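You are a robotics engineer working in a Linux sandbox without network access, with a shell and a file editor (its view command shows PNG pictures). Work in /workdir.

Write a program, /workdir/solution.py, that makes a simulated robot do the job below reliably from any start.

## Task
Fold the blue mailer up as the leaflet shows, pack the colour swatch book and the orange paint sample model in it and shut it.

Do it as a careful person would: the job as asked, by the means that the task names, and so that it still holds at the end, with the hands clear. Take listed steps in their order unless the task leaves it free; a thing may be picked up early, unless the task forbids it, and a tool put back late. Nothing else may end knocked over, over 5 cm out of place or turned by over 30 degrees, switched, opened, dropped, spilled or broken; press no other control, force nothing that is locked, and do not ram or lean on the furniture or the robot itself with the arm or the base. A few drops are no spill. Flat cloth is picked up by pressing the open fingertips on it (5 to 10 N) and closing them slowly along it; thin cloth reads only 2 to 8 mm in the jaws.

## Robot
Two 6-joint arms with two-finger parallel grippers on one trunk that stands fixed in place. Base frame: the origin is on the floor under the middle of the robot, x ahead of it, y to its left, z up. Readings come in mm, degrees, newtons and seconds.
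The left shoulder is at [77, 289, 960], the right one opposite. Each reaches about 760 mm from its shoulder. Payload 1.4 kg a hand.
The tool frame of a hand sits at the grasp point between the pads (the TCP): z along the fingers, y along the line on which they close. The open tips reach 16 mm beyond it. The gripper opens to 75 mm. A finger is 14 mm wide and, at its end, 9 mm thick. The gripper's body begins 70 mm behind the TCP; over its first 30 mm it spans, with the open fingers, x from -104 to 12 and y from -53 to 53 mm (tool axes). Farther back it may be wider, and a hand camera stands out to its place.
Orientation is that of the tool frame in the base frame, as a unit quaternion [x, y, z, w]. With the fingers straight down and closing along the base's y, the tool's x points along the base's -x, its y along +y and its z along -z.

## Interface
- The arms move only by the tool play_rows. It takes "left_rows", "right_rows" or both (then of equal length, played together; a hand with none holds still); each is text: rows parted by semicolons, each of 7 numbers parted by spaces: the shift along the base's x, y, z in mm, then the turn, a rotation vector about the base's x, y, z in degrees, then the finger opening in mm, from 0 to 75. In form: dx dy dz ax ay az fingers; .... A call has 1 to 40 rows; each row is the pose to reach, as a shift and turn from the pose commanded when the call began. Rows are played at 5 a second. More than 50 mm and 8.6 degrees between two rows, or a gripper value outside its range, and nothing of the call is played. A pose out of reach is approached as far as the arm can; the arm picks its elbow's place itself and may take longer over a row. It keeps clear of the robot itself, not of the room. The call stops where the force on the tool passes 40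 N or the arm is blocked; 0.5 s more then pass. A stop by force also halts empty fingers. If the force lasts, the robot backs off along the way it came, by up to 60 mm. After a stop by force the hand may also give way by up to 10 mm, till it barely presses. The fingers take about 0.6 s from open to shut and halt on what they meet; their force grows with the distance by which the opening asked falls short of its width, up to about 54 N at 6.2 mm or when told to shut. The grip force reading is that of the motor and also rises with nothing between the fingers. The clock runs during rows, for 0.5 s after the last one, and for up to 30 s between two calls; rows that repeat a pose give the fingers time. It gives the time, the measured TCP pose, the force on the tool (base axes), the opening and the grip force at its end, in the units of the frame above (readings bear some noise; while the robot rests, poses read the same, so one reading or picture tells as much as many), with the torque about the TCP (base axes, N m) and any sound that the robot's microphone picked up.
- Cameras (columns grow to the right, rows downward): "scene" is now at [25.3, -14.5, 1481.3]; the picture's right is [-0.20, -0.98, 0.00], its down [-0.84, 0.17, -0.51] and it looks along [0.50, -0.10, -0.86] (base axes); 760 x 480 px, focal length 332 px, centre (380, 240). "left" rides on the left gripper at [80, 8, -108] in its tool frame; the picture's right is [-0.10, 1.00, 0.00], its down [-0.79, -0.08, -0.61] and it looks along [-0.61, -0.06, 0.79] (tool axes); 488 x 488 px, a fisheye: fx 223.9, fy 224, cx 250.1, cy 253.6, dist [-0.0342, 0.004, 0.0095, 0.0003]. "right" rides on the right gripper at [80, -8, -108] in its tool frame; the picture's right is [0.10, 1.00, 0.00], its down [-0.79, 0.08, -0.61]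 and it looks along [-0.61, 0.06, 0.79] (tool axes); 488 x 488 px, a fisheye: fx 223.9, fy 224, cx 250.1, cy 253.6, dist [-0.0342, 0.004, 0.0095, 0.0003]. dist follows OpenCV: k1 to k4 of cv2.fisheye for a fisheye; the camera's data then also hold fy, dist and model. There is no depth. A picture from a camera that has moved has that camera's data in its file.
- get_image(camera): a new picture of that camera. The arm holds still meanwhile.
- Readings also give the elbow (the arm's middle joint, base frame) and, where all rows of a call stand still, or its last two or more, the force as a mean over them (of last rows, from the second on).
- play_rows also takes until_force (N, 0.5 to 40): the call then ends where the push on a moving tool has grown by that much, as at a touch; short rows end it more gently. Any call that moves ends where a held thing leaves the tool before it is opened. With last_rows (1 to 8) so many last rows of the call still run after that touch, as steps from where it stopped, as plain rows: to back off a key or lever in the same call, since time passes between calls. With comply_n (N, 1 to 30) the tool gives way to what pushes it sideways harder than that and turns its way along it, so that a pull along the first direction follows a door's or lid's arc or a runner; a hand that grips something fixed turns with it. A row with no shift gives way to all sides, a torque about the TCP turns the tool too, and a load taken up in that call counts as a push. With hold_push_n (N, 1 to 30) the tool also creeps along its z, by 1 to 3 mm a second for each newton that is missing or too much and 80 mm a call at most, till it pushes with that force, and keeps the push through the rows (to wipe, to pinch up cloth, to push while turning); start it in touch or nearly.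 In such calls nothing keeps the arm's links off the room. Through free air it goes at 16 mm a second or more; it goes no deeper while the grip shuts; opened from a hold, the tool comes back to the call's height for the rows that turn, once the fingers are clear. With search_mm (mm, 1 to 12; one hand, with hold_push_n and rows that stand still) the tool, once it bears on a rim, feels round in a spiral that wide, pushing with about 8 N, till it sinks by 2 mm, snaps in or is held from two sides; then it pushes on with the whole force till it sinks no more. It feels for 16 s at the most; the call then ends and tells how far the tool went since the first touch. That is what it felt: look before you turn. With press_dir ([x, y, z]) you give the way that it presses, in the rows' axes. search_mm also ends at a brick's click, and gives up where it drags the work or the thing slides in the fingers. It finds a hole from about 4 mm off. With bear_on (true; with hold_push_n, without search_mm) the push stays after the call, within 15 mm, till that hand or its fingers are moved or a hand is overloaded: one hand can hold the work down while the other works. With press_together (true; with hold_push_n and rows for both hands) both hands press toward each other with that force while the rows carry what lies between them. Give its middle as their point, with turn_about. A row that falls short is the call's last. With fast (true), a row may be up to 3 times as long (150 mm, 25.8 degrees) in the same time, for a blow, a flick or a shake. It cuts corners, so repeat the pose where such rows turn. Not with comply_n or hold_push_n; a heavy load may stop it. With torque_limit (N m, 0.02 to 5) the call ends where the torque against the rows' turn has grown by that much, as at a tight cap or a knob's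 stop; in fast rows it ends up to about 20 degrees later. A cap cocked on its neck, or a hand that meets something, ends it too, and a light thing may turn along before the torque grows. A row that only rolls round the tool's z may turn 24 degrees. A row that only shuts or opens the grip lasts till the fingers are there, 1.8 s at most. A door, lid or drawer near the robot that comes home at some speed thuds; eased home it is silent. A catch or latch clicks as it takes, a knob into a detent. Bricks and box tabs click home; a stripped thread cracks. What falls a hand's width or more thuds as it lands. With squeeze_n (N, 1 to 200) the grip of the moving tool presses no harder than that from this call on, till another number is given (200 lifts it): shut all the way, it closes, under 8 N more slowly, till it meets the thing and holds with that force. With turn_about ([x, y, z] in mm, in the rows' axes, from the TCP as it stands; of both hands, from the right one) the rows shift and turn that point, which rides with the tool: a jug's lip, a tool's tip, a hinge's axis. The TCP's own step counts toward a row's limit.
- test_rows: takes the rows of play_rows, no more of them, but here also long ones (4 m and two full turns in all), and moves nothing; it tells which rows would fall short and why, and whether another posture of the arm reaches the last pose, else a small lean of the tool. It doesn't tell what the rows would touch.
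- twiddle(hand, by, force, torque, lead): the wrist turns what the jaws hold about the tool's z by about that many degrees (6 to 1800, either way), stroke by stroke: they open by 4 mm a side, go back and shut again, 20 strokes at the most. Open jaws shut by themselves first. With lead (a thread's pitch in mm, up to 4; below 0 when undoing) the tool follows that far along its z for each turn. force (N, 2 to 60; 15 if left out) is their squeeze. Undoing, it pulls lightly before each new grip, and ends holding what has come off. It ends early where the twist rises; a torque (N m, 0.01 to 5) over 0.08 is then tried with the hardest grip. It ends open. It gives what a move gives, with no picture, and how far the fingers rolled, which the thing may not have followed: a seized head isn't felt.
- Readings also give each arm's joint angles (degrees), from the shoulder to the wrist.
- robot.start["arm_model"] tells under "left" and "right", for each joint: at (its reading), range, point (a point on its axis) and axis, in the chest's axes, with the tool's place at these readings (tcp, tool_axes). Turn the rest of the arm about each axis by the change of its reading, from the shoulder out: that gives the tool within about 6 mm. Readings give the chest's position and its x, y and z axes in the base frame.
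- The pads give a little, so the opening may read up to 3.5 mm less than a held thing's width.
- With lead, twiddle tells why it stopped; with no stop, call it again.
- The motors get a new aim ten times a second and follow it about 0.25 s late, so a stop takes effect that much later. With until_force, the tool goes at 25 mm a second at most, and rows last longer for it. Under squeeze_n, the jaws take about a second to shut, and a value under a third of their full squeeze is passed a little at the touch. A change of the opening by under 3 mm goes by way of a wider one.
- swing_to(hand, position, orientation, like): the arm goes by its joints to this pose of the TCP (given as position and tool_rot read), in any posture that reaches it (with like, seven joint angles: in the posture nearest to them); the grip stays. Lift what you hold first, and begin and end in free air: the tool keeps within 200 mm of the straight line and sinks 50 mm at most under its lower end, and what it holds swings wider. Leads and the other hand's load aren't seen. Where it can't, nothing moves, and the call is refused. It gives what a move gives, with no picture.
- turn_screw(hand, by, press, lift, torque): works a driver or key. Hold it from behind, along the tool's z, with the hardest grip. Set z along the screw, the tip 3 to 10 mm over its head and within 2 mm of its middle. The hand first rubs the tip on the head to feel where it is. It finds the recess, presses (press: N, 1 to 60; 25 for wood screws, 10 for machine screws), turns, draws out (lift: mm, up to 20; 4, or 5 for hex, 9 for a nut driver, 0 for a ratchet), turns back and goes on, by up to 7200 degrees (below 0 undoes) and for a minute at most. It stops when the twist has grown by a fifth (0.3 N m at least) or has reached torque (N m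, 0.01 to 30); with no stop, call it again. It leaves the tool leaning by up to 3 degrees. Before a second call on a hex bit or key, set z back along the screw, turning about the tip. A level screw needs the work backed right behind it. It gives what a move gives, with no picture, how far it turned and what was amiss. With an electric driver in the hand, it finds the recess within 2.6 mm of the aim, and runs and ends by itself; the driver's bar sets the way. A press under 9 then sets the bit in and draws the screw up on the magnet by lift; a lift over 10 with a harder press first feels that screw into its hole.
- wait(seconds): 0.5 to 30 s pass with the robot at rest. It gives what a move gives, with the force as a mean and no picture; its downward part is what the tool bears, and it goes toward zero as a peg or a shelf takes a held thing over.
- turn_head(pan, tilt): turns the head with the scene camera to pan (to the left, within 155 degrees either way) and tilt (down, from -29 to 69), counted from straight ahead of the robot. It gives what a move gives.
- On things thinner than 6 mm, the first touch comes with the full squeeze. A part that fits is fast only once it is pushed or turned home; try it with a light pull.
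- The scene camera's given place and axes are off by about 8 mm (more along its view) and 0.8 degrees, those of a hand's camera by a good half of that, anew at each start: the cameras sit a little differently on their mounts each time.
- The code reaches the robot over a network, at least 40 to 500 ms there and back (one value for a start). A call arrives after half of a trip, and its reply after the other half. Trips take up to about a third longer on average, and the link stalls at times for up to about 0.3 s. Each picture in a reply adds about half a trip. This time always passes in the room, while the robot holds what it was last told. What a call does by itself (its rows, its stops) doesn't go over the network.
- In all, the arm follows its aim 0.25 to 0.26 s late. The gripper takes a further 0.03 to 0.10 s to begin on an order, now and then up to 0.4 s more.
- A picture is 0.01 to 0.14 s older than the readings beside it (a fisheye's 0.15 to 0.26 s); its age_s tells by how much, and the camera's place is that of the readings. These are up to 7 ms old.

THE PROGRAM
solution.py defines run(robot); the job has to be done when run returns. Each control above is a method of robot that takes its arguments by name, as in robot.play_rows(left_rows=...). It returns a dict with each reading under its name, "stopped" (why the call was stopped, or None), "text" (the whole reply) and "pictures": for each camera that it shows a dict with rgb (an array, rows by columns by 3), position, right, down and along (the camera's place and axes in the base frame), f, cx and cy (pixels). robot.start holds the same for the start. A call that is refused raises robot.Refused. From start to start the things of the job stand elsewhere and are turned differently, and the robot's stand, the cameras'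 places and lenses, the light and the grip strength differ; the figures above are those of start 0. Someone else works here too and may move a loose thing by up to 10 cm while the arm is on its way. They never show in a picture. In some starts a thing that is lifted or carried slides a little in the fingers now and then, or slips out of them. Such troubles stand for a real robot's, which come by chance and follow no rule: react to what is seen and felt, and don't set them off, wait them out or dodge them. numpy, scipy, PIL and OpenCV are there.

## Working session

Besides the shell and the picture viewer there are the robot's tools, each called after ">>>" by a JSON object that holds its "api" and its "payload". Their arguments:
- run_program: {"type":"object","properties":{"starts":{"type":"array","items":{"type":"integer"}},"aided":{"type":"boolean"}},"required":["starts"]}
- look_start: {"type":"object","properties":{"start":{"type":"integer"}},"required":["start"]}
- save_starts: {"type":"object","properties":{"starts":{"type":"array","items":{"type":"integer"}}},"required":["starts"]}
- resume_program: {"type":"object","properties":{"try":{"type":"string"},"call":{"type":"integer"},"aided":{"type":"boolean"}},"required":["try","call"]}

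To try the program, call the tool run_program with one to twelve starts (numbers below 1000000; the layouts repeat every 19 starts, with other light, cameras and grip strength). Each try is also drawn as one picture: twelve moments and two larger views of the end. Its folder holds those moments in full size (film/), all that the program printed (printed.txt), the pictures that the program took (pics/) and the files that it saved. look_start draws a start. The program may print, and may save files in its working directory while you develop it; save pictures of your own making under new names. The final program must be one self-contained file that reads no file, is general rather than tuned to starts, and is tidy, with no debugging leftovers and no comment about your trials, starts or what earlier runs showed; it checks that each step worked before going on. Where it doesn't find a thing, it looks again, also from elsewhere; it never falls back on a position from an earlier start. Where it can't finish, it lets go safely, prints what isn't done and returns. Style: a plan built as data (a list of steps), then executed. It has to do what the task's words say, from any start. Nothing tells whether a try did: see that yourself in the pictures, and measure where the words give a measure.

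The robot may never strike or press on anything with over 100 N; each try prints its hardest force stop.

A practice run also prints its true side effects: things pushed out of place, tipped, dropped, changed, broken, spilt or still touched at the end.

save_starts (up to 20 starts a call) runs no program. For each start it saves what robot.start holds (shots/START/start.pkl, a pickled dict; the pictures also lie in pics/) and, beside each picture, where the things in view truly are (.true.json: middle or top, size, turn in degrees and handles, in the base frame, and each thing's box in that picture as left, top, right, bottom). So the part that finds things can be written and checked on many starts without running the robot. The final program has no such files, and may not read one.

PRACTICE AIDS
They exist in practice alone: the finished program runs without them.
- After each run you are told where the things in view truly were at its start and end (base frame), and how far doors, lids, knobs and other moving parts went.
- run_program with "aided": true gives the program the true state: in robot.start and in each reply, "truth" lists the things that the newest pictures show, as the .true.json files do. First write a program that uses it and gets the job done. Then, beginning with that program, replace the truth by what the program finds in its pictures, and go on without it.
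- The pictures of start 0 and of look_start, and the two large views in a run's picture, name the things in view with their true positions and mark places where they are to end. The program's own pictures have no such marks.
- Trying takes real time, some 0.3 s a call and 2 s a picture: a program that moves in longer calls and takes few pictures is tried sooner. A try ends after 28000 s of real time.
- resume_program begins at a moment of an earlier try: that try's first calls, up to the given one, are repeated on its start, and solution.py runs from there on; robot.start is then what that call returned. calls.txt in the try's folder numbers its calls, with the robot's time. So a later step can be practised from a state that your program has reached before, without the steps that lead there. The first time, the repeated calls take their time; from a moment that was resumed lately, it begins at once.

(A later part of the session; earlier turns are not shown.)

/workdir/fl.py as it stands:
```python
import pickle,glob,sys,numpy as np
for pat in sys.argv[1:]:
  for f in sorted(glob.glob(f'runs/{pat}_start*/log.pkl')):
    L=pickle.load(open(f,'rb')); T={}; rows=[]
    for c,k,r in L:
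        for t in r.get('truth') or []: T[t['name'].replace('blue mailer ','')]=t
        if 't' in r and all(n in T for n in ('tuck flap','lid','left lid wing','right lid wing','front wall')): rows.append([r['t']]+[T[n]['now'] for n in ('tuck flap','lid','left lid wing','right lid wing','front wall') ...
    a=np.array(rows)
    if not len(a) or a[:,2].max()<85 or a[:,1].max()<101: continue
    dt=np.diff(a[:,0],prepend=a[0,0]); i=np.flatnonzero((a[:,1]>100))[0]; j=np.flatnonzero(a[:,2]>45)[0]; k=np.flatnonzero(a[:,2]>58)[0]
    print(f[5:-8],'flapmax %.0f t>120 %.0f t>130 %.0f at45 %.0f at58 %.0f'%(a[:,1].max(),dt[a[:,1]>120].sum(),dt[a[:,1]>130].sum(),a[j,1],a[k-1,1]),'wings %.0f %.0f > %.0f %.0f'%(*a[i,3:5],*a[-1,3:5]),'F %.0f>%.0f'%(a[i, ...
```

```bash
cd /workdir; export OMP_NUM_THREADS=1 OPENBLAS_NUM_THREADS=1; cp final.py solution.py; ./tb 050 | cut -c1-200; timeout 200 python3 fl.py 050
```

```text
# 172: 29 STOP stopped in row 5 (left hand): force on tool passed its limit at 40 ;45 STOP stopped in row 15 (left hand): arm was blocked (hand on something outsi;front wall: front panel stays flat;
# 174: 
# 176: 4 swatch book: book is not in right hand;swatch book: mailer is not where it should be;GAVE UP swatch book;
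# 178: 
# 181: 
# 183: 
# 186: left back ear: a pose is out of right arm's reach;
# 189: 
# 192: 
# 199: 4 left inner wall: left wall has slipped off finger;GAVE UP left inner wall;
# 201: 
# 220: front wall: front panel stays flat;5 left inner wall: a pose is out of right arm's reach;GAVE UP left inner wall;
050_start172 flapmax 119 t>120 0 t>130 0 at45 113 at58 108 wings 90 88 > 90 89 F 86>86 final lid 91.7 flap 87.7
050_start174 flapmax 122 t>120 2 t>130 0 at45 105 at58 105 wings 90 91 > 90 91 F 86>84 final lid 91.4 flap 88.0
050_start178 flapmax 120 t>120 2 t>130 0 at45 110 at58 111 wings 89 90 > 89 90 F 86>86 final lid 91.4 flap 88.1
050_start181 flapmax 118 t>120 0 t>130 0 at45 114 at58 113 wings 89 88 > 89 89 F 86>86 final lid 91.6 flap 87.9
050_start183 flapmax 116 t>120 0 t>130 0 at45 109 at58 108 wings 88 90 > 89 90 F 85>84 final lid 91.4 flap 88.0
050_start186 flapmax 116 t>120 0 t>130 0 at45 104 at58 101 wings 91 90 > 91 90 F 84>84 final lid 91.4 flap 88.0
050_start189 flapmax 119 t>120 0 t>130 0 at45 114 at58 113 wings 89 90 > 89 90 F 85>85 final lid 91.4 flap 88.1
050_start192 flapmax 119 t>120 0 t>130 0 at45 115 at58 115 wings 91 89 > 91 89 F 86>86 final lid 91.6 flap 87.8
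050_start201 flapmax 122 t>120 2 t>130 0 at45 109 at58 108 wings 89 89 > 89 89 F 86>86 final lid 91.4 flap 88.1
```

```bash
cd /workdir; export OMP_NUM_THREADS=1 OPENBLAS_NUM_THREADS=1; ./tb 050; ls; wc -l geo.py eye.py act.py ways.py job.py plan.py dev.py
```

```text
# 172: 29 STOP stopped in row 5 (left hand): force on tool passed its limit at 40 ;45 STOP stopped in row 15 (left hand): arm was blocked (hand on something outsi;front wall: front panel stays flat;
# 174: 
# 176: 4 swatch book: book is not in right hand;swatch book: mailer is not where it should be;GAVE UP swatch book;
# 178: 
# 181: 
# 183: 
# 186: left back ear: a pose is out of right arm's reach;
# 189: 
# 192: 
# 199: 4 left inner wall: left wall has slipped off finger;GAVE UP left inner wall;
# 201: 
# 220: front wall: front panel stays flat;5 left inner wall: a pose is out of right arm's reach;GAVE UP left inner wall;
__pycache__
a1.py
a2.py
a3.py
a4.py
aa.py
act.py
allq.pkl
aud.py
bd.py
bd2.py
bd3.py
blk.py
blk2.py
blk3.py
blk4.py
body.py
body2.py
body3.py
box.py
bs.py
build.py
cal.pkl
cal.py
cal2.py
calchk.py
calchk2.py
cl.py
cl2.py
dev.py
drive.py
driver.py
dry.py
dump.py
e1.py
e2.py
e3.py
e4.py
e5.py
e6.py
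e7.py
ed.py
ev.py
ev2.py
ev3.py
exp_A2.py
eye.py
final.py
fing.py
fl.py
fl2.py
flat.py
fm.py
frc.py
g1.py
g2.py
g3.py
g4.py
g5.py
geo.py
it.py
job.py
jq.py
lay.py
lean.py
lg
lib.py
mont.py
mot.py
mv.py
mvd.py
near.py
o1.py
o10.py
o11.py
o2.py
o3.py
o4.py
o5.py
o6.py
o7.py
o8.py
o9.py
old
p1.py
p2.py
p3.py
pics
pk.py
pk2.py
plan.py
plan1.py
pu.py
q1.py
q2.py
q3.py
rect.py
rect2.py
rect3.py
rf.py
runs
seq.py
sh.py
sh2.py
shi.py
shots
sim0.py
solution.py
st.py
st2.py
st3.py
st4.py
st5.py
st6.py
start0
t1.py
tb
top.py
tr.py
v
vis.py
w1.py
ways.py
wedge.py
wm.py
xp.py
xq.py
xr.py
z1.py
z2.py
   347 geo.py
   424 eye.py
   263 act.py
   391 ways.py
   752 job.py
    73 plan.py
   137 dev.py
  2387 total
```

```bash
cd /workdir; cat job.py
```

```text
from ways import *

# ---------------------------------------------------------------- the job

SEEN = .55  # a picture agrees with the belief if this share of the edges lies where it should
PICK_GAP = 64


class Job(Rig):
    def __init__(self, robot):
        super().__init__(robot)
        self.hinge = self.radius = self.angle = self.rise = self.site = self.picked_at = None
        self.rests = dict.fromkeys([*PANELS], 0)  # the angles that creases spring back to
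        self.shunned = []  # places of the mailer at which the present step has failed

    def note(self, tag, hand=None):
        pass

    # ------------------------------------------------------------ looking

    def expect(self, name, angle, spread):
        self.belief.assume(Belief.CREASE[name], angle, spread)

    def crease(self, name):
        return self.belief.angles[name]

    def doubt_folds(self):
        self.belief.doubt([Belief.CREASE[name] for name in CREASES if self.crease(name) > 10], 12)

    def look(self, camera):
        """Corrects the belief by a picture. If that of a hand's camera tells too little, the scene camera has to agree."""
        self.track()
        self.belief.loosen(camera)
        view = self.view(camera)
        belief = self.belief.seen(view)
        if belief.share < SEEN + (.1 if camera in HANDS else .3):
            self.belief.doubt(Belief.PLACE, vec(8, 8, 3))
            if camera not in HANDS:
                self.doubt_folds()
            belief = max(belief, self.belief.sought(view, 48, 12), key=lambda trial: trial.merit + 10 * (trial is belief))
        if belief.share > SEEN + min(np.linalg.norm((belief.place - self.belief.place)[:2]) / 200, .22):
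            self.belief = belief
            self.anchor()
        elif camera in HANDS:
            self.look('scene')
        else:
            raise Trouble('the mailer is not where it should be')

    def views(self, middle):
        """Pictures of the table round a point, taken from one place after another."""
        for pan in (5, -15, 20):
            self.call('turn_head', pan=pan, tilt=60)
            yield self.view('scene')
        for hand in set(HANDS) - {self.holder}:
            self.travel(hand, overlook(hand, middle, self.belief.frames()), np.eye(4))
            self.belief.loosen(hand)
            view = self.view(hand)
            self.park(hand)
            yield view

    def find_mailer(self, reach=150, turn=60):
        """Searches for the mailer, and for more and more of its creases, until a picture agrees."""
        self.belief.doubt(Belief.PLACE, vec(reach, reach, turn) / 2)
        for view in self.views(self.belief.place):
            belief = self.belief.sought(view, reach, turn)
            if belief.share > SEEN + .2:
                self.belief = belief
                return view
            reach, turn = 330, max(turn, 84)
            self.doubt_folds()
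        raise Trouble('the mailer is not to be found')

    def find_item(self, name, middle):
        """The place of the book or the model: near this middle if it is there, else anywhere on the table."""
        for view in self.views(middle):
            camera = self.belief.camera(view)[0]
            for window in [middle, *itertools.product((self.site.front + 150, self.site.back - 150), (-250, 0, 250))]:
                place, score = match_item(view, camera, name, vec(*window[:2], 0), 160)
                if score > .45 and self.site.front < place[0] < self.site.back + 40:
                    return place
        raise Trouble(f'the {name} is not to be found')

    def survey(self):
        """Finds the mailer and the room round it, and learns how each arm's readings are off."""
        self.belief.mean[Belief.PLACE] = 430, 130, 0
        for hand in HANDS:
            self.park(hand)
        view = self.find_mailer(330, 180)
        camera = self.belief.camera(view)[0]
        tray = match_item(view, camera, 'model', vec(450, -100, 0), 300)[0][:2]
        self.site = find_site(view, camera, self.belief.frames(), tray)
        tray = (self.find_item('model', tray) + self.find_item('book', tray))[:2] / 2
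        self.site = find_site(view, camera, self.belief.frames(), tray)
        for hand in (RIGHT, LEFT):
            self.travel(hand, overlook(hand, self.belief.place, self.belief.frames()), np.eye(4))
            self.look(hand)
            self.park(hand)

    def shows(self, creases, spare):
        """Whether these creases are seen to be folded far enough, with this much to spare."""
        if any(self.belief.spread(name) > 4 for name in creases):
            for hand in set(HANDS) - {self.holder}:
                self.park(hand)
        self.look('scene')
        return all(self.crease(name) >= least + spare for name, least in creases.items())

    def back_off(self):
        """Lets go and takes both hands away."""
        for hand in list(self.loads):
            with suppress(Trouble):
                self.put_back(hand)
        holder, self.holder, self.loads = self.holder, None, {}
        if holder:
            self.belief.doubt([Belief.CREASE[name] for name in carried_by(self.hinge.name)[-2:]], 15)
        hands = sorted(HANDS, key=lambda hand: hand == holder)
        for hand in hands:
            with suppress(Trouble):
                self.regain(hand)
            here, way_out = self.read(hand), self.hinge.depth(self.radius) + 24 if hand == holder else 80
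            if here.tip[2] < TABLE + 170 or hand == holder:
                here = here._replace(gap=30 if hand == holder else 75 * (here.gap > 4))
                with suppress(Trouble):
                    self.play(hand, [here] * 3, squeeze_n=200)
                with suppress(Trouble):
                    self.play(hand, [here._replace(tip=here.tip + 10 * Z - way_out * here.axes[:, 2])])
        for hand in hands * 2:
            with suppress(Trouble):
                self.park(hand)

    def recover(self, creases):
        """Gets clear of the mailer and finds it again, with these creases in doubt."""
        self.back_off()
        for name in ('lid', 'flap'):
            self.expect(name, min(self.crease(name), self.rests[name]), 4 + 8 * (self.crease(name) > 10))
        self.belief.doubt([Belief.CREASE[name] for name in CREASES if {name, PANELS[name].parent} & set(creases)], 25)
        self.find_mailer()

    # ------------------------------------------------------------ choosing where to work

    def released(self, name):
        """The angle that a crease will have once no hand holds it."""
        if name in self.belief.locked:
            return self.belief.locked[name][0]
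        held = self.holder and name in carried_by(self.hinge.name)[-2:]
        return min(max(self.crease(name), 0), self.rests[name]) if held else self.crease(name)

    def grips(self):
        """The pinches by which the mailer can be carried as it is now."""
        front, back, lid, flap = map(self.released, ('front', 'back', 'lid', 'flap'))
        grips = []
        if self.holder:
            angle = max(self.released(self.hinge.name), SCOOP * (self.hinge.name == 'front'))
            grips.append(Grip(self.holder, self.hinge.at({'back': back, 'lid': lid}), angle, self.radius, self.held_way))
        for hand in HANDS:
            if min(self.crease(side + ' wing') for side in HANDS) > 50:
                grips += [Grip(hand, hinge, flap, FLAP_GRIP) for hinge in flap_hinges(hand, lid)]
                continue
            if min(self.crease(side + ' outer') for side in HANDS) < 80:
                grips += [Grip(hand, hinge, max(front, SCOOP), WALL_GRIP) for hinge in wall_need(hand, 0).options]
            if back > 38:
                grips += [Grip(hand, hinge, lid, LID_GRIP) for hinge in lid_hinges(hand, back, self.crease(hand + ' wing') < 20)]
        return grips

    def crowding(self, places):
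        shunned = [(abs(places - place)[:, :2].max(1) < 40) & (abs(wrap(places - place)[:, 2]) < 16) for place in self.shunned]
        return self.site.crowding(self.belief.angles, places) + 40 * sum(shunned)

    def room(self, needs):
        return min((need.rooms(self.belief.place[None]).max() for need in needs), default=99)

    def prospect(self, need):
        """How well a need can be met here or at a place nearby."""
        moves = lattice([(-90, 90), (-180, 180), (-60, 60)], 30)
        places = self.belief.place + moves
        return (np.minimum(need.rooms(places).max(0), 14) - abs(moves) @ vec(.02, .02, .05) - .4 * self.crowding(places)).max()

    def settle(self, hold, *needs, any_grip=False):
        """Brings the mailer to where these needs are met, and has it held as asked or not at all."""
        for _ in range(5):
            self.track()
            grips, held = self.grips(), 0 if self.holder else None
            fit = bool(hold) and self.holder == hold.hand and (
                any_grip or self.hinge in hold.options and self.radius < GRIP[self.hinge.name] + 1)
            if fit and not self.shunned and self.room([hold._replace(options=[self.hinge]), *needs]) > 10:
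                return
            route, room = plan_move(self.belief.place, grips, held, hold, needs, self.crowding, not fit)
            self.note('station %s %.0f c%.0f/%.0f %s' % (np.int32(route[-1][1]), room, self.crowding(route[-1][1][None])[0], self.crowding(vec(*[p for _, p in route])).max(), [k and int(k) for k, _ in itertools.groupby(n for n, _ in route)]))
            if room < -4:
                raise Trouble('there is no place at which the hands reach the work')
            carried = [place for _, place in itertools.takewhile(lambda stop: stop[0] == held, route)]
            if len(carried) > 1:
                self.park(OTHER[self.holder])
                self.carry(carried)
            route = route[len(carried):]
            if route and self.holder:
                self.let_go()
                route = route[1:]
            if not route:
                return
            grip = grips[route[0][0]]
            self.park(OTHER[grip.hand])
            self.pinch(grip.hand, grip.hinge, grip.radius, SCOOP if grip.hinge.name == 'front' else -90)
        raise Trouble('the mailer does not come to its place')

    def slide(self, needs):
        """Pushes the flat blank to where one of these needs is met."""
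        def room(places):
            return np.max([need.rooms(places).max(0) for need in needs], 0)

        def worth(places):
            return np.minimum(room(places), 9) - .3 * self.crowding(places)

        for number in range(8):
            if room(self.belief.place[None])[0] > (2 if number else -2):
                return
            push = plan_push(self.belief.place, worth, self.site)
            if push is None:
                return
            need = max((push.need(hand, self.site) for hand in HANDS), key=lambda need: self.room([need]))
            hand, option = need.hand, need.best(self.belief.place)
            start = push.way(option, -RUN_UP)
            self.note('station push %s %s %s %.0f -> %s' % (push, hand, option, self.room([need]), push.outcome(self.belief.place[None])[0]))
            self.travel(hand, start.but(55 * Z))
            self.look(hand)
            self.go(hand, start.but(22 * Z))
            self.ease(hand, start.but(12 * Z), start.but(4 * Z))
            self.go(hand, *[start.but(press=4)] * 2, *[push.way(option, push.length + 10, 4)] * 3, steady=True, shift=12)
            self.note('pushed %s' % np.round(push.outcome(self.belief.place[None])[0]), hand)
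            end = push.way(option, push.length - 14)
            self.go(hand, end.but(press=3), end.but(55 * Z), steady=True, shift=18)
            self.belief.mean[Belief.PLACE] = push.outcome(self.belief.place[None])[0]
            self.park(hand)
            self.find_mailer()
            self.note('found')

    # ------------------------------------------------------------ holding the mailer by a panel

    def lift_edge(self, hand, hinge, touch, first):
        """Breaks the crease of a flat panel, so that its edge stays a little off the table."""
        def pose(lean, gap, press=0):
            return straddle(hinge, 8, lean, gap, press)

        start = pose(-2, 75)
        self.travel(hand, start.but(55 * Z))
        self.look(hand)
        self.go(hand, start.but(22 * Z))
        self.ease(hand, start.but(12 * Z))
        for _ in range(3 * touch):
            misses = self.touch_down(hand, start)
            self.note('touch %s' % np.round(misses, 1), hand)
            self.go(hand, start.but(9 * Z), steady=True)
            if np.abs(misses).max() < 4:
                break
        self.ease(hand, start.but(6 * Z), start.but(3 * Z))
        self.go(hand, start.but(press=2), *[pose(first, 75, 20)] * 2, steady=True, shift=10)

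        def squeezing(lean, width):
            way = pose(lean, width, 20)
            return way._replace(at=way.tip, pad=0, gap=0)

        self.go(hand, *[squeezing(first, hinge.width + 8)] * 3, steady=True, squeeze_n=12)
        width = self.opening(hand)
        self.note('squeezed %.1f' % self.reading[hand + '_finger_force'], hand)
        if width > hinge.width + (1 if touch else -5):
            ways = [squeezing(lean, width) for lean in steps(first + 1.5, 40, 5)]
            ways = ways[:5] + [way for way in ways[5:] if reach_room(hand, self.belief.place[None], [way])[0] > 2]
            with suppress(Trouble):
                self.go(hand, *ways, *ways[-1:] * 6, steady=True)
            self.note('lift %.1f' % self.reading[hand + '_finger_force'], hand)
            lean = np.arcsin(self.where(hand).axes[:, 2] @ hinge.out) / RAD
            with suppress(Trouble):
                self.go(hand, pose(lean, 75, 8), pose(.6 * lean, 75, 4), pose(.3 * lean, 75), turn=5, squeeze_n=200)
            self.go(hand, pose(0, 75).but(45 * Z))
            self.expect(hinge.name, 20, 8)
        else:
            self.go(hand, squeezing(0, width).but(press=0), squeezing(0, width).but(20 * Z, press=0))
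            self.go(hand, start.but(45 * Z), squeeze_n=200)
        self.belief.doubt(Belief.PLACE, vec(6, 6, 3))

    def scoop(self, hand, hinge):
        """Pinches a panel whose edge is a little off the table."""
        self.travel(hand, hinge.way(hinge.width + 14, 30, SCOOP, 40, pad=-1))
        self.look(hand)
        rest = min(self.crease(hinge.name), SCOOP)
        over = np.clip((hinge.width * sin(rest) - 6 - hinge.corner) / sin(SCOOP) + hinge.corner, 6, 24)

        def lower_finger(angle, gap=None):
            gap = over * np.tan((SCOOP - angle) * RAD) + CARD if gap is None else gap
            return hinge.way(hinge.width * cos(angle) - over * cos(SCOOP), hinge.width * sin(angle) - over * sin(SCOOP) - 1,
                             SCOOP, gap, pad=-1)

        start = lower_finger(rest, 40)
        self.go(hand, start.but(26 * hinge.out + 12 * Z))
        self.ease(hand, start.but(24 * hinge.out + 4 * Z), start.but(14 * hinge.out + Z), start)
        self.note('scoop %.0f' % over, hand)
< truncated lines 296-451 >
...on(side)

        if end == 'back':
            self.settle(*back_ear_needs(side))
            self.swing_lid(87, LID_BACK * (self.crease(OTHER[side] + ' outer') < 80), 6)
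        else:
            self.hold_side(side)
            self.lean_out(88, LID_HOLD)
        self.travel(side, pose(-15, 45, 20))
        self.look(side)
        start = min(self.crease(f'{side} {end} ear') - 15, max(self.crease(f'{side} {end} ear') - 25, -15))
        self.go(side, pose(start, 25), pose(start))
        self.ease(side, *map(pose, steps(start + 5, EAR_FOLD, 16)))
        self.wait(7)
        self.note('ear held', side)
        self.ease(side, pose(EAR_FOLD - 25), pose(EAR_FOLD - 55), keep=.5)
        self.go(side, *map(pose, steps(EAR_FOLD - 55, 45, 15)), pose(45, 25, 10), pose(45, 50, 30))
        self.expect(f'{side} {end} ear', 80, 10)
        if end == 'back':
            self.swing_lid(86 if self.crease(OTHER[side] + ' outer') > 80 else 74, 5)
        self.look(side)

    def raise_side(self, side):
        def beside(x, z):
            return at_side(x, z, 48, forward=0).on(side)

        self.hold_side(side)
        self.travel(side, beside(-240, 35))
        self.look(side)
        self.lean_out(70, rise=70)
        self.go(side, beside(-235, 18), beside(-188, 18))
        self.lean_out(76, press=LID_HOLD)
        self.ease(side, *[under_side(a).on(side) for a in steps(15, 65, 11)])
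        self.lean_out(90, HOLD)
        self.ease(side, *[under_side(a).on(side) for a in steps(65, 92, 13)])
        self.wait(3)
        self.note('side up', side)
        self.go(side, *[under_side(a).on(side) for a in steps(90, 28, 12)], under_side(28).but(-30 * X).on(side))
        for name, angle, spread in (('outer', 48, 8), ('top', 3, 4), ('inner', 2, 3)):
            self.expect(f'{side} {name}', angle, spread)
        self.look(side)

    def roll_side(self, side):
        def stroke(z, gap=0, press=0):
            return at_side(-85, z, 0, gap).but(press=press).on(side)

        self.settle(*roll_needs(side))
        self.swing_lid(89, -2, 5)
        start = min(self.crease(side + ' outer') - 20, 40)
        self.travel(side, under_side(start).but(-30 * X).on(side))
        self.look(side)
        self.note('upright', side)
        self.go(side, under_side(start).on(side))
        self.ease(side, *[under_side(a).on(side) for a in steps(start + 5, 90, 13)])
        self.ease(side, *[rolling(a).on(side) for a in steps(0, 90, 16)])
        self.swing_lid(UPRIGHT, -3, 5)
        for name, angle, spread in (('outer', 88, 8), ('top', 85, 8), ('inner', 12, 6)):
            self.expect(f'{side} {name}', angle, spread)
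        self.look(side)
        self.note('roll 90', side)
        if self.crease(side + ' outer') < 68:
            raise Trouble(f'the {side} wall has slipped off the finger')
        self.ease(side, *[rolling(a).on(side) for a in steps(90, 160, 13)])
        self.note('roll 160', side)
        self.heard = ''
        self.go(side, rolling(169).but(press=5).on(side), rolling(178).but(press=8).on(side), *[stroke(21, 0, 10)] * 3,
                steady=True, shift=8)
        self.note('closed', side)
        for squeeze in (8, 12, 18):
            if 'click' not in self.heard:
                self.go(side, stroke(19, 15), stroke(19, 15), stroke(32, 15), stroke(32, 15))
                self.go(side, *[stroke(32)] * 4, stroke(28, 0, 10), *[stroke(24, 0, 20)] * 2, squeeze_n=squeeze, shift=10)
                self.note('stroke', side)
                self.go(side, *[stroke(24, 0, 20)] * 3, squeeze_n=200)
        self.go(side, stroke(19), stroke(19, 30), stroke(19, 30), stroke(19, 30), stroke(90, 30))
        for name, angle in (('outer', 90), ('top', 87), ('inner', 93)):
            self.expect(f'{side} {name}', angle, 3 if 'click' in self.heard else 16)
        self.look(side)

    def pick(self, hand, option, name, place):
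        """Takes the book or the model from where it lies, the fingertips next to its foot and clear of the tray's rim."""
        def pose(up, gap=0, aside=5):
            across = spin(Z * place[2]) @ Y
            at = vec(*place[:2], TRAY_FLOOR + up) + across * np.copysign(1, across[:2] @ (self.site.tray - place[:2])) * aside
            return item_grip(option, at, place[2], gap)

        (length, width, height), best = ITEMS[name], .3
        for aside in (5, 55, -45, 5):  # a glint on the thing moves with the camera
            if best > .55 or reach_room(hand, np.zeros((1, 3)), [pose(75 - TABLE, PICK_GAP, aside)])[0] < -4:
                continue
            self.travel(hand, pose(75, PICK_GAP, aside), np.eye(4))
            self.belief.loosen(hand)
            view = self.view(hand)
            near, far = (match_item(view, self.belief.camera(view)[0], name, place, *span) for span in ((20, 0), (130, 90)))
            found, score = near if near[1] > far[1] - .15 else (far[0], min(far[1], .54))
            move = vec(*(found - place)[:2], wrap(2 * (found - place)[2]) / 2)
            self.note('item %.2f %.2f %s' % (near[1], far[1], np.round(move)))
            if score > best:
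                place, best = place + move, score
        if best == .3:
            raise Trouble(f'the {hand} camera does not find the {name}')
        self.travel(hand, pose(75, PICK_GAP), np.eye(4))
        self.picked_at = pose(2)
        self.go(hand, *[self.local(pose(up, PICK_GAP)) for up in (70, 37)])
        self.ease(hand, *[self.local(pose(up, PICK_GAP)) for up in (29, 22, 8)])
        self.go(hand, *[self.local(pose(0, PICK_GAP)).but(press=2)] * 2, steady=True, shift=8)
        self.note('down', hand)
        self.go(hand, *[self.local(pose(1)).but(press=abs(option[2]) / 3)] * 6, steady=True, squeeze_n=30)
        if abs(self.opening(hand) - width) > 8:
            raise Trouble(f'the {name} is not in the {hand} hand')
        thing = lattice([(-length / 2, length / 2), (-width / 2, width / 2), (-2, height)], 15)
        self.loads[hand] = thing @ spin(Z * place[2]).T @ self.true_frame(hand)[:3, :3]
        self.go(hand, *[self.local(pose(up)) for up in (45, 95)], shift=20)
        self.note('picked', hand)

    def put_back(self, hand):
        """Sets a carried thing down where it was taken from."""
        self.check_grips()
        self.regain(hand)
        self.play(hand, [self.aims[hand]._replace(tip=self.aims[hand].tip + 50 * Z)])
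        self.travel(hand, self.picked_at.but(90 * Z), np.eye(4))
        self.go(hand, self.local(self.picked_at.but(30 * Z)))
        self.ease(hand, *[self.local(self.picked_at.but(up * Z)) for up in (20, 0)])
        del self.loads[hand]
        self.go(hand, *[self.local(self.picked_at.but(up * Z, gap=PICK_GAP - 8)) for up in (0, 0, 0, 70)],
                steady=True, squeeze_n=200)

    def pack(self, name):
        """Lays the book in the middle of the mailer, or the model on the book."""
        def pose(shift, gap=0):
            return item_grip(setting, rest + shift, 0, gap)

        for hand in set(HANDS) - {self.holder}:
            self.park(hand)
        place, gap = self.find_item(name, self.site.tray), ITEMS[name][1] + 9
        rest = vec(0, -4, CARD / 2 + 1 + (ITEMS['book'][2] if name == 'model' else 0))
        need = max((pack_need(hand, vec(*place[:2], TRAY_FLOOR + 8), place[2], rest) for hand in HANDS), key=self.prospect)
        self.settle(None, need)
        hand, (taking, setting) = need.hand, need.best(self.belief.place)
        self.note('station %s %s %s' % (hand, taking, setting))
        self.park(OTHER[hand])
        self.look('scene')
        self.pick(hand, taking, name, place)
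        self.travel(hand, pose(vec(0, -35, 88)))
        self.look(hand)
        self.go(hand, pose(vec(0, -8, 81)))
        self.ease(hand, pose(vec(0, -3, 73)), pose(30 * Z), pose(2 * Z))
        self.note('SET', hand)
        del self.loads[hand]
        self.go(hand, *[pose(up * Z, gap) for up in (2, 2, 2, 73)], pose(vec(0, -35, 98), gap), steady=True, squeeze_n=200)
        self.park(hand)

    def holds(self, name):
        """Whether the book or the model is seen to lie in the mailer."""
        self.look('scene')
        return any(share_in_mailer(view, self.belief.camera(view)[0], self.belief.pose, name) > .3
                   for view in self.views(self.belief.place))

    def fold_wing(self, side):
        def pose(angle, out=0):
            return behind_wing(self.belief.angles, angle).but(-out * X).on(side)

        self.settle(*wing_needs(side, self.belief.angles))
        self.swing_lid(88, 0, 6)
        self.travel(side, pose(-20, 45))
        self.look(side)
        start = max(self.crease(f'{side} wing') - 30, -20)
        self.go(side, pose(start, 25), pose(start))
        self.ease(side, *map(pose, steps(start + 5, WING_FOLD, 16)))
        self.wait(7)
        self.note('wing held', side)
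        self.ease(side, pose(WING_FOLD - 25), pose(WING_FOLD - 55), keep=.5)
        self.go(side, *map(pose, steps(WING_FOLD - 55, 55, 15)), pose(55, 60))
        self.expect(f'{side} wing', 92, 10)
        self.look(side)

    def fold_flap(self):
        """Breaks the flap's crease; the hand that has the best reach for it also tucks it in."""
        def needs(hand):
            return flap_need(hand), tuck_need(hand), backstop_need(OTHER[hand], self.site)

        hand = max(HANDS, key=lambda hand: min(map(self.prospect, needs(hand))))
        self.settle(*needs(hand))
        self.park(OTHER[hand])
        self.bend(FLAP_RAISE, 5)
        self.wait(4)
        self.note('flap held', hand)
        self.let_go()
        self.look(hand)

    def pinch_ridge(self, hand, option):
        """Folds the flap toward the lid, between the fingertips."""
        def pose(flap, spare):
            return astride(option, self.crease('back'), self.crease('lid'), flap, spare).on(hand)

        self.travel(hand, pose(self.crease('flap') - 10, 25).but(35 * Z))
        self.look(hand)
        self.go(hand, pose(self.crease('flap') - 12, 25).but(12 * Z))
        for angle in steps(self.crease('flap') - 12, FLAP_FOLD, 14):
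            self.ease(hand, pose(angle, np.interp(angle, [70, 112], [20, 0])))
        self.rests['flap'] = .62 * FLAP_FOLD
        self.expect('flap', FLAP_FOLD - 5, 5.5)
        self.note('ridge', hand)
        self.look_along_ridge(hand)

    def look_along_ridge(self, hand):
        """Finds how far the pinched lid has come: where it lags, the mailer has slid on before the hand."""
        def guess(angle):
            slid = LID_DEPTH * (sin(lid) - sin(angle)) * self.belief.pose[:2, 1]
            return self.belief.guess(free, (*self.belief.place[:2] - slid, angle))

        self.belief.loosen(hand)
        self.belief.doubt(Belief.CREASE['lid'], 4)
        view, lid, free = self.view(hand), self.crease('lid'), [0, 1, Belief.CREASE['lid']]
        belief = max((self.belief.fitted(view, guess(angle), free) for angle in np.arange(lid + 8, -9, -8)),
                     key=lambda trial: trial.merit)
        if belief.share < SEEN - .1:
            raise Trouble('the lid is not between the fingers')
        self.belief = belief
        self.note('looked %.0f %.0f %.2f' % (self.crease('lid'), self.crease('flap'), belief.share), hand)

    def lower_lid(self, hand, option, goal):
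        self.rests['lid'] = max(self.rests['lid'], .5 * goal)
        for angle in steps(self.crease('lid'), goal, 9):
            self.ease(hand, astride(option, 90, angle, np.interp(angle, *FLAP_BY_LID)).on(hand))
            self.note('  arc %.0f' % angle, hand)
        self.expect('lid', goal - 8, 5)
        self.expect('flap', np.interp(goal, *FLAP_BY_LID) + 7, 5)
        self.belief.doubt(Belief.PLACE, vec(3, 5, 2))

    def break_lid(self, hand, option):
        """Breaks the lid's crease, while the other hand keeps the mailer from sliding."""
        def stand(*shift, press=0):
            return backstop(lean, press).but(vec(*shift)).on(other)

        other = OTHER[hand]
        lean = backstop_need(other, self.site).best(self.belief.place)
        self.park(hand)
        self.travel(other, stand(0, -50, 40))
        self.look(other)
        self.go(other, stand(0, -20, 22))
        self.ease(other, stand(0, -12, 10), stand(0, -5, 5), stand(0, 1, 4))
        self.go(other, *[stand(0, 1, 0, press=8)] * 2, steady=True)
        self.belief.doubt(Belief.PLACE, vec(3, 3, 1))
        self.pinch_ridge(hand, option)
        self.lower_lid(hand, option, LID_BROKEN - 12)
        with suppress(Trouble):  # the hands may be too near each other for the rest
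            self.lower_lid(hand, option, LID_BROKEN)
        self.wait(2)
        self.note('backstop', other)
        self.go(other, stand(-25, -25, 0, press=3), stand(-40, -40, 6), stand(*BACKSTOP_OFF))
        self.park(other)
        self.look_along_ridge(hand)

    def tuck(self, hand, option):
        """Lowers the lid by its pinched ridge, so that the flap passes inside the front wall."""
        if self.crease('lid') < 25:
            self.break_lid(hand, option)
        else:
            self.park(OTHER[hand])
            self.pinch_ridge(hand, option)
        for goal in (LID_BROKEN + 3, LID_TUCKED):
            self.lower_lid(hand, option, goal)
            self.look_along_ridge(hand)
            if self.crease('lid') < goal - 21:
                raise Trouble('the lid does not come down')
        self.lower_lid(hand, option, LID_TUCKED + 3)
        gap = self.aims[hand].gap
        self.go(hand, *[shutting(option, LID_SEATED, 3, gap).on(hand)] * 2, steady=True, shift=8, turn=4)
        self.note('  turned', hand)
        self.ease(hand, shutting(option, LID_SEATED + 2, 0, gap).on(hand), shutting(option, LID_SEATED + 3).on(hand))
        self.note('  opened', hand)

    def shut(self):
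        """Tucks the flap in, unless it is in, and presses the lid down."""
        def pose(angle, press=0):
            return shutting(option, angle, press).on(hand)

        def needs(hand):
            return [tuck_need(hand), backstop_need(OTHER[hand], self.site)][:2 if self.crease('lid') < 25 else 1]

        hand = max(HANDS, key=lambda hand: self.room(needs(hand)))
        if self.room(needs(hand)) < -3 and self.crease('lid') < 25:
            self.settle(None, *needs(hand))
        option = tuck_need(hand).best(self.belief.place)
        if self.crease('lid') < LID_TUCKED:
            self.tuck(hand, option)
        else:
            self.travel(hand, pose(self.crease('lid') - 10).but(25 * Z))
            self.look(hand)
            self.go(hand, pose(self.crease('lid') - 10), pose(LID_SEATED), shift=10)
        self.ease(hand, pose(90))
        self.go(hand, *[pose(91, 10)] * 2)
        self.wait(20)
        self.note('shut', hand)
        self.go(hand, pose(91), pose(80), pose(55), pose(55).but(40 * Z), shift=14)
        self.expect('lid', 80, 15)
        self.expect('flap', 90, 5.5)
        self.look(hand)
        self.note('seen %.0f' % self.crease('lid'), hand)
        self.park(hand)
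        self.wait(10)
```

```bash
cd /workdir; sed -n 294,455p job.py
```

```text
        self.ease(hand, start.but(24 * hinge.out + 4 * Z), start.but(14 * hinge.out + Z), start)
        self.note('scoop %.0f' % over, hand)
        self.go(hand, lower_finger(rest, lower_finger(rest).gap + 8), *map(lower_finger, np.linspace(rest, SCOOP, 5)),
                *[lower_finger(SCOOP, 0)] * 3, steady=True, shift=15)
        self.grasped(hand, hinge, SCOOP, hinge.width - over)

    def pinch(self, hand, hinge, radius, least=-90):
        """Pinches a panel that stands up."""
        depth, gap = hinge.depth(radius), 30 if hinge.name == 'front' else 48
        entry = hinge.at(self.belief.angles).grip(max(self.crease(hinge.name), least), radius, gap + 14).but(back=depth + 26)
        self.travel(hand, entry.but(-40 * Y * (hinge.name != 'front')))  # seen edge-on, a panel does not show its angle
        self.look(hand)
        hinge, angle = hinge.at(self.belief.angles), max(self.crease(hinge.name), least)
        self.go(hand, *[hinge.grip(angle, radius, gap + 14).but(back=depth + extra) for extra in (24, 10)],
                hinge.grip(angle, radius, gap), *[hinge.grip(angle, radius, opening) for opening in (20, 0, 0, 0)])
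        self.grasped(hand, hinge, angle, radius)

    def take(self, hand, hinge):
        """Pinches a panel next to the table, flat or raised."""
        for attempt in range(4):
            if self.crease(hinge.name) > 42:
                return self.pinch(hand, hinge, hinge.width - 36, SCOOP)
            if self.crease(hinge.name) > (23, 23, 17, 11)[attempt]:
                return self.scoop(hand, hinge)
            flat = self.crease(hinge.name) < 4
            self.lift_edge(hand, hinge, flat, (-3.5, -2, -4.5, -1)[attempt] if flat else -4.5)
            self.look(hand)
        raise Trouble(f'the {hinge.name} panel stays flat')

    def grasped(self, hand, hinge, angle, radius):
        self.note('pinch', hand)
        if self.opening(hand) < EMPTY:
            raise Trouble(f'the {hand} hand missed the {hinge.name} panel')
        self.holder, self.hinge, self.radius, self.angle, self.rise = hand, hinge, radius, angle, 0
        self.held_way = hinge.grip(angle, radius)
        for name in carried_by(hinge.name)[-2:]:
            self.rests[name] = max(self.rests[name], self.crease(name))
        self.anchor()
        self.held_error *= (*hinge.line[:2], 0)  # the pinch draws the card into line with the fingers

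    def bend(self, angle, press=0, rise=0, under=None):
        """Turns the held panel about its crease, and the panel that bears it to the angle under."""
        def hinge(bearing):
            return self.hinge.at({**self.hinge.angles, parent: bearing})

        parent = PANELS[self.hinge.name].parent
        start = vec(self.hinge.angles.get(parent, 0), self.angle, self.rise)
        end = vec(start[0] if under is None else under, angle, rise)
        way = hinge(end[0]).grip(angle, self.radius)
        arc = [hinge(b).grip(a, self.radius, 0, min(press, 4)).but(up * Z) for b, a, up in steps(start, end, 6, 6, 20)]
        self.go(self.holder, *arc, *[way.but(rise * Z, press=press)] * 2)
        self.hinge, self.angle, self.rise, self.held_way = hinge(end[0]), angle, rise, way
        for name, value in ((self.hinge.name, angle), (parent, under)):
            if value is not None:
                self.expect(name, value, 4)
                self.rests[name] = max(self.rests[name], .6 * value)

    def swing_lid(self, back, lid=0, press=0, rise=0):
        self.bend(lid, press, rise, back)

    def poses_along(self, places, start):
        """The mailer's frames along a route, smoothed and begun at this place."""
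        places = vec(*places[:1] * 2, *places, *places[-1:] * 2)
        places[:, 2] = np.unwrap(places[:, 2], period=360)
        places = (places[:-2] + places[1:-1] + places[2:]) / 3 - places[0] + start
        return [place_frame(place, self.belief.mean[Belief.HEIGHT]) for place in places]

    def carry(self, places):
        poses = self.poses_along(places, self.held_place())
        self.play(self.holder, [self.aim(self.holder, self.held_way.but(4 * Z), pose) for pose in poses] +
                  [self.aim(self.holder, self.held_way, poses[-1])] * 2)
        self.track()
        self.belief.doubt(Belief.PLACE, vec(4, 4, 2))

    def let_go(self, angle=None):
        name = self.hinge.name
        angle = angle or max(self.released(name), SCOOP * (name == 'front'))
        self.bend(angle, under=self.released('back') if name == 'lid' else None)
        self.track()
        hand, hinge, radius = self.holder, self.hinge, self.radius
        self.go(hand, *[hinge.grip(angle, radius, gap) for gap in (8, 22, 30, 30)])
        self.holder = None
        self.go(hand, hinge.grip(angle, radius, 30).but(back=hinge.depth(radius) + 24))
        self.expect(name, angle, 8 if angle > 5 else 3)
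        self.belief.doubt(Belief.PLACE, vec(3, 3, 1.5))

    # ------------------------------------------------------------ the folds

    def fold_front(self):
        needs = [front_need(hand, self.site) for hand in HANDS]
        if not self.holder:
            if self.crease('front') < 4:
                self.slide(needs)
            need = max(needs, key=lambda need: self.room([need]))
            self.take(need.hand, need.best(self.belief.place))
        hand = self.holder
        self.bend(80)
        self.settle(wall_need(hand, 70, 110, FRONT_FOLD + 3), any_grip=True)
        self.bend(FRONT_FOLD, 5)
        self.wait(8)
        self.note('over', hand)
        self.bend(80)
        for side in HANDS:  # the ears have met the table
            self.expect(f'{side} front ear', -10, 4)

    def fold_back(self, hand=LEFT):
        """Raises the back wall with one hand, while the other one keeps the base down."""
        def pose(angle):
            return under_flap(toward, angle).on(side)

        side, needs = OTHER[hand], back_needs(hand)
        self.settle(*needs)
        hinge, toward = (need.best(self.belief.place) for need in needs[1:3])
        outward = -SIGN[side] * X
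        self.travel(side, pose(0).but(65 * outward + 35 * Z))
        self.look(side)
        self.bend(45, rise=100)
        self.go(side, pose(0).but(50 * outward + 12 * Z), pose(0).but(8 * Z))
        self.ease(side, pose(0))
        self.let_go(WALL_LOW)
        self.travel(hand, presser(hinge).but(65 * Z))
        self.go(hand, presser(hinge).but(20 * Z))
        self.go(hand, presser(hinge, 4), presser(hinge, HOLD), presser(hinge, HOLD), shift=12)
        self.note('press', hand)
        with suppress(Trouble):
            for angle in steps(10, BACK_RAISE, 12):
                self.ease(side, pose(angle))
        self.wait(5)
        self.note('back held', side)
        self.go(side, *map(pose, steps(angle - 8, 35, 10)), pose(35).but(70 * outward))
        self.go(hand, presser(hinge, 3), presser(hinge).but(65 * Z))
        self.expect('back', 50, 8)
        self.belief.doubt(Belief.PLACE, vec(5, 5, 3))
        self.look(side)

    def set_back(self, hand=RIGHT):
        """Bends the back wall far over, so that it stays up."""
        self.settle(lid_need(hand, (60, 0), (80, 0)))
        self.swing_lid(80)
        self.settle(lid_need(hand, (80, 0), (115, 0), (BACK_FOLD, -5)))
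        self.swing_lid(BACK_FOLD, -5, 4)
        self.wait(9)
        self.note('back over', hand)
        self.swing_lid(80)

    def hold_side(self, side):
        self.settle(*side_needs(side, self.crease(OTHER[side] + ' outer') > 80))

    def lean_out(self, angle, press=0, rise=0):
        """Leans the front wall out, unless the other side already holds it upright."""
        if self.hinge.name == 'lid':
            self.swing_lid(88, 0, .6 * press, rise)
        else:
            self.bend(angle, press, rise)

    def fold_ear(self, side, end):
        def pose(angle, out=0, up=0):
            return behind_ear(end, self.crease(end), angle).but(vec(-out, 0, up)).on(side)

        if end == 'back':
            self.settle(*back_ear_needs(side))
            self.swing_lid(87, LID_BACK * (self.crease(OTHER[side] + ' outer') < 80), 6)
```

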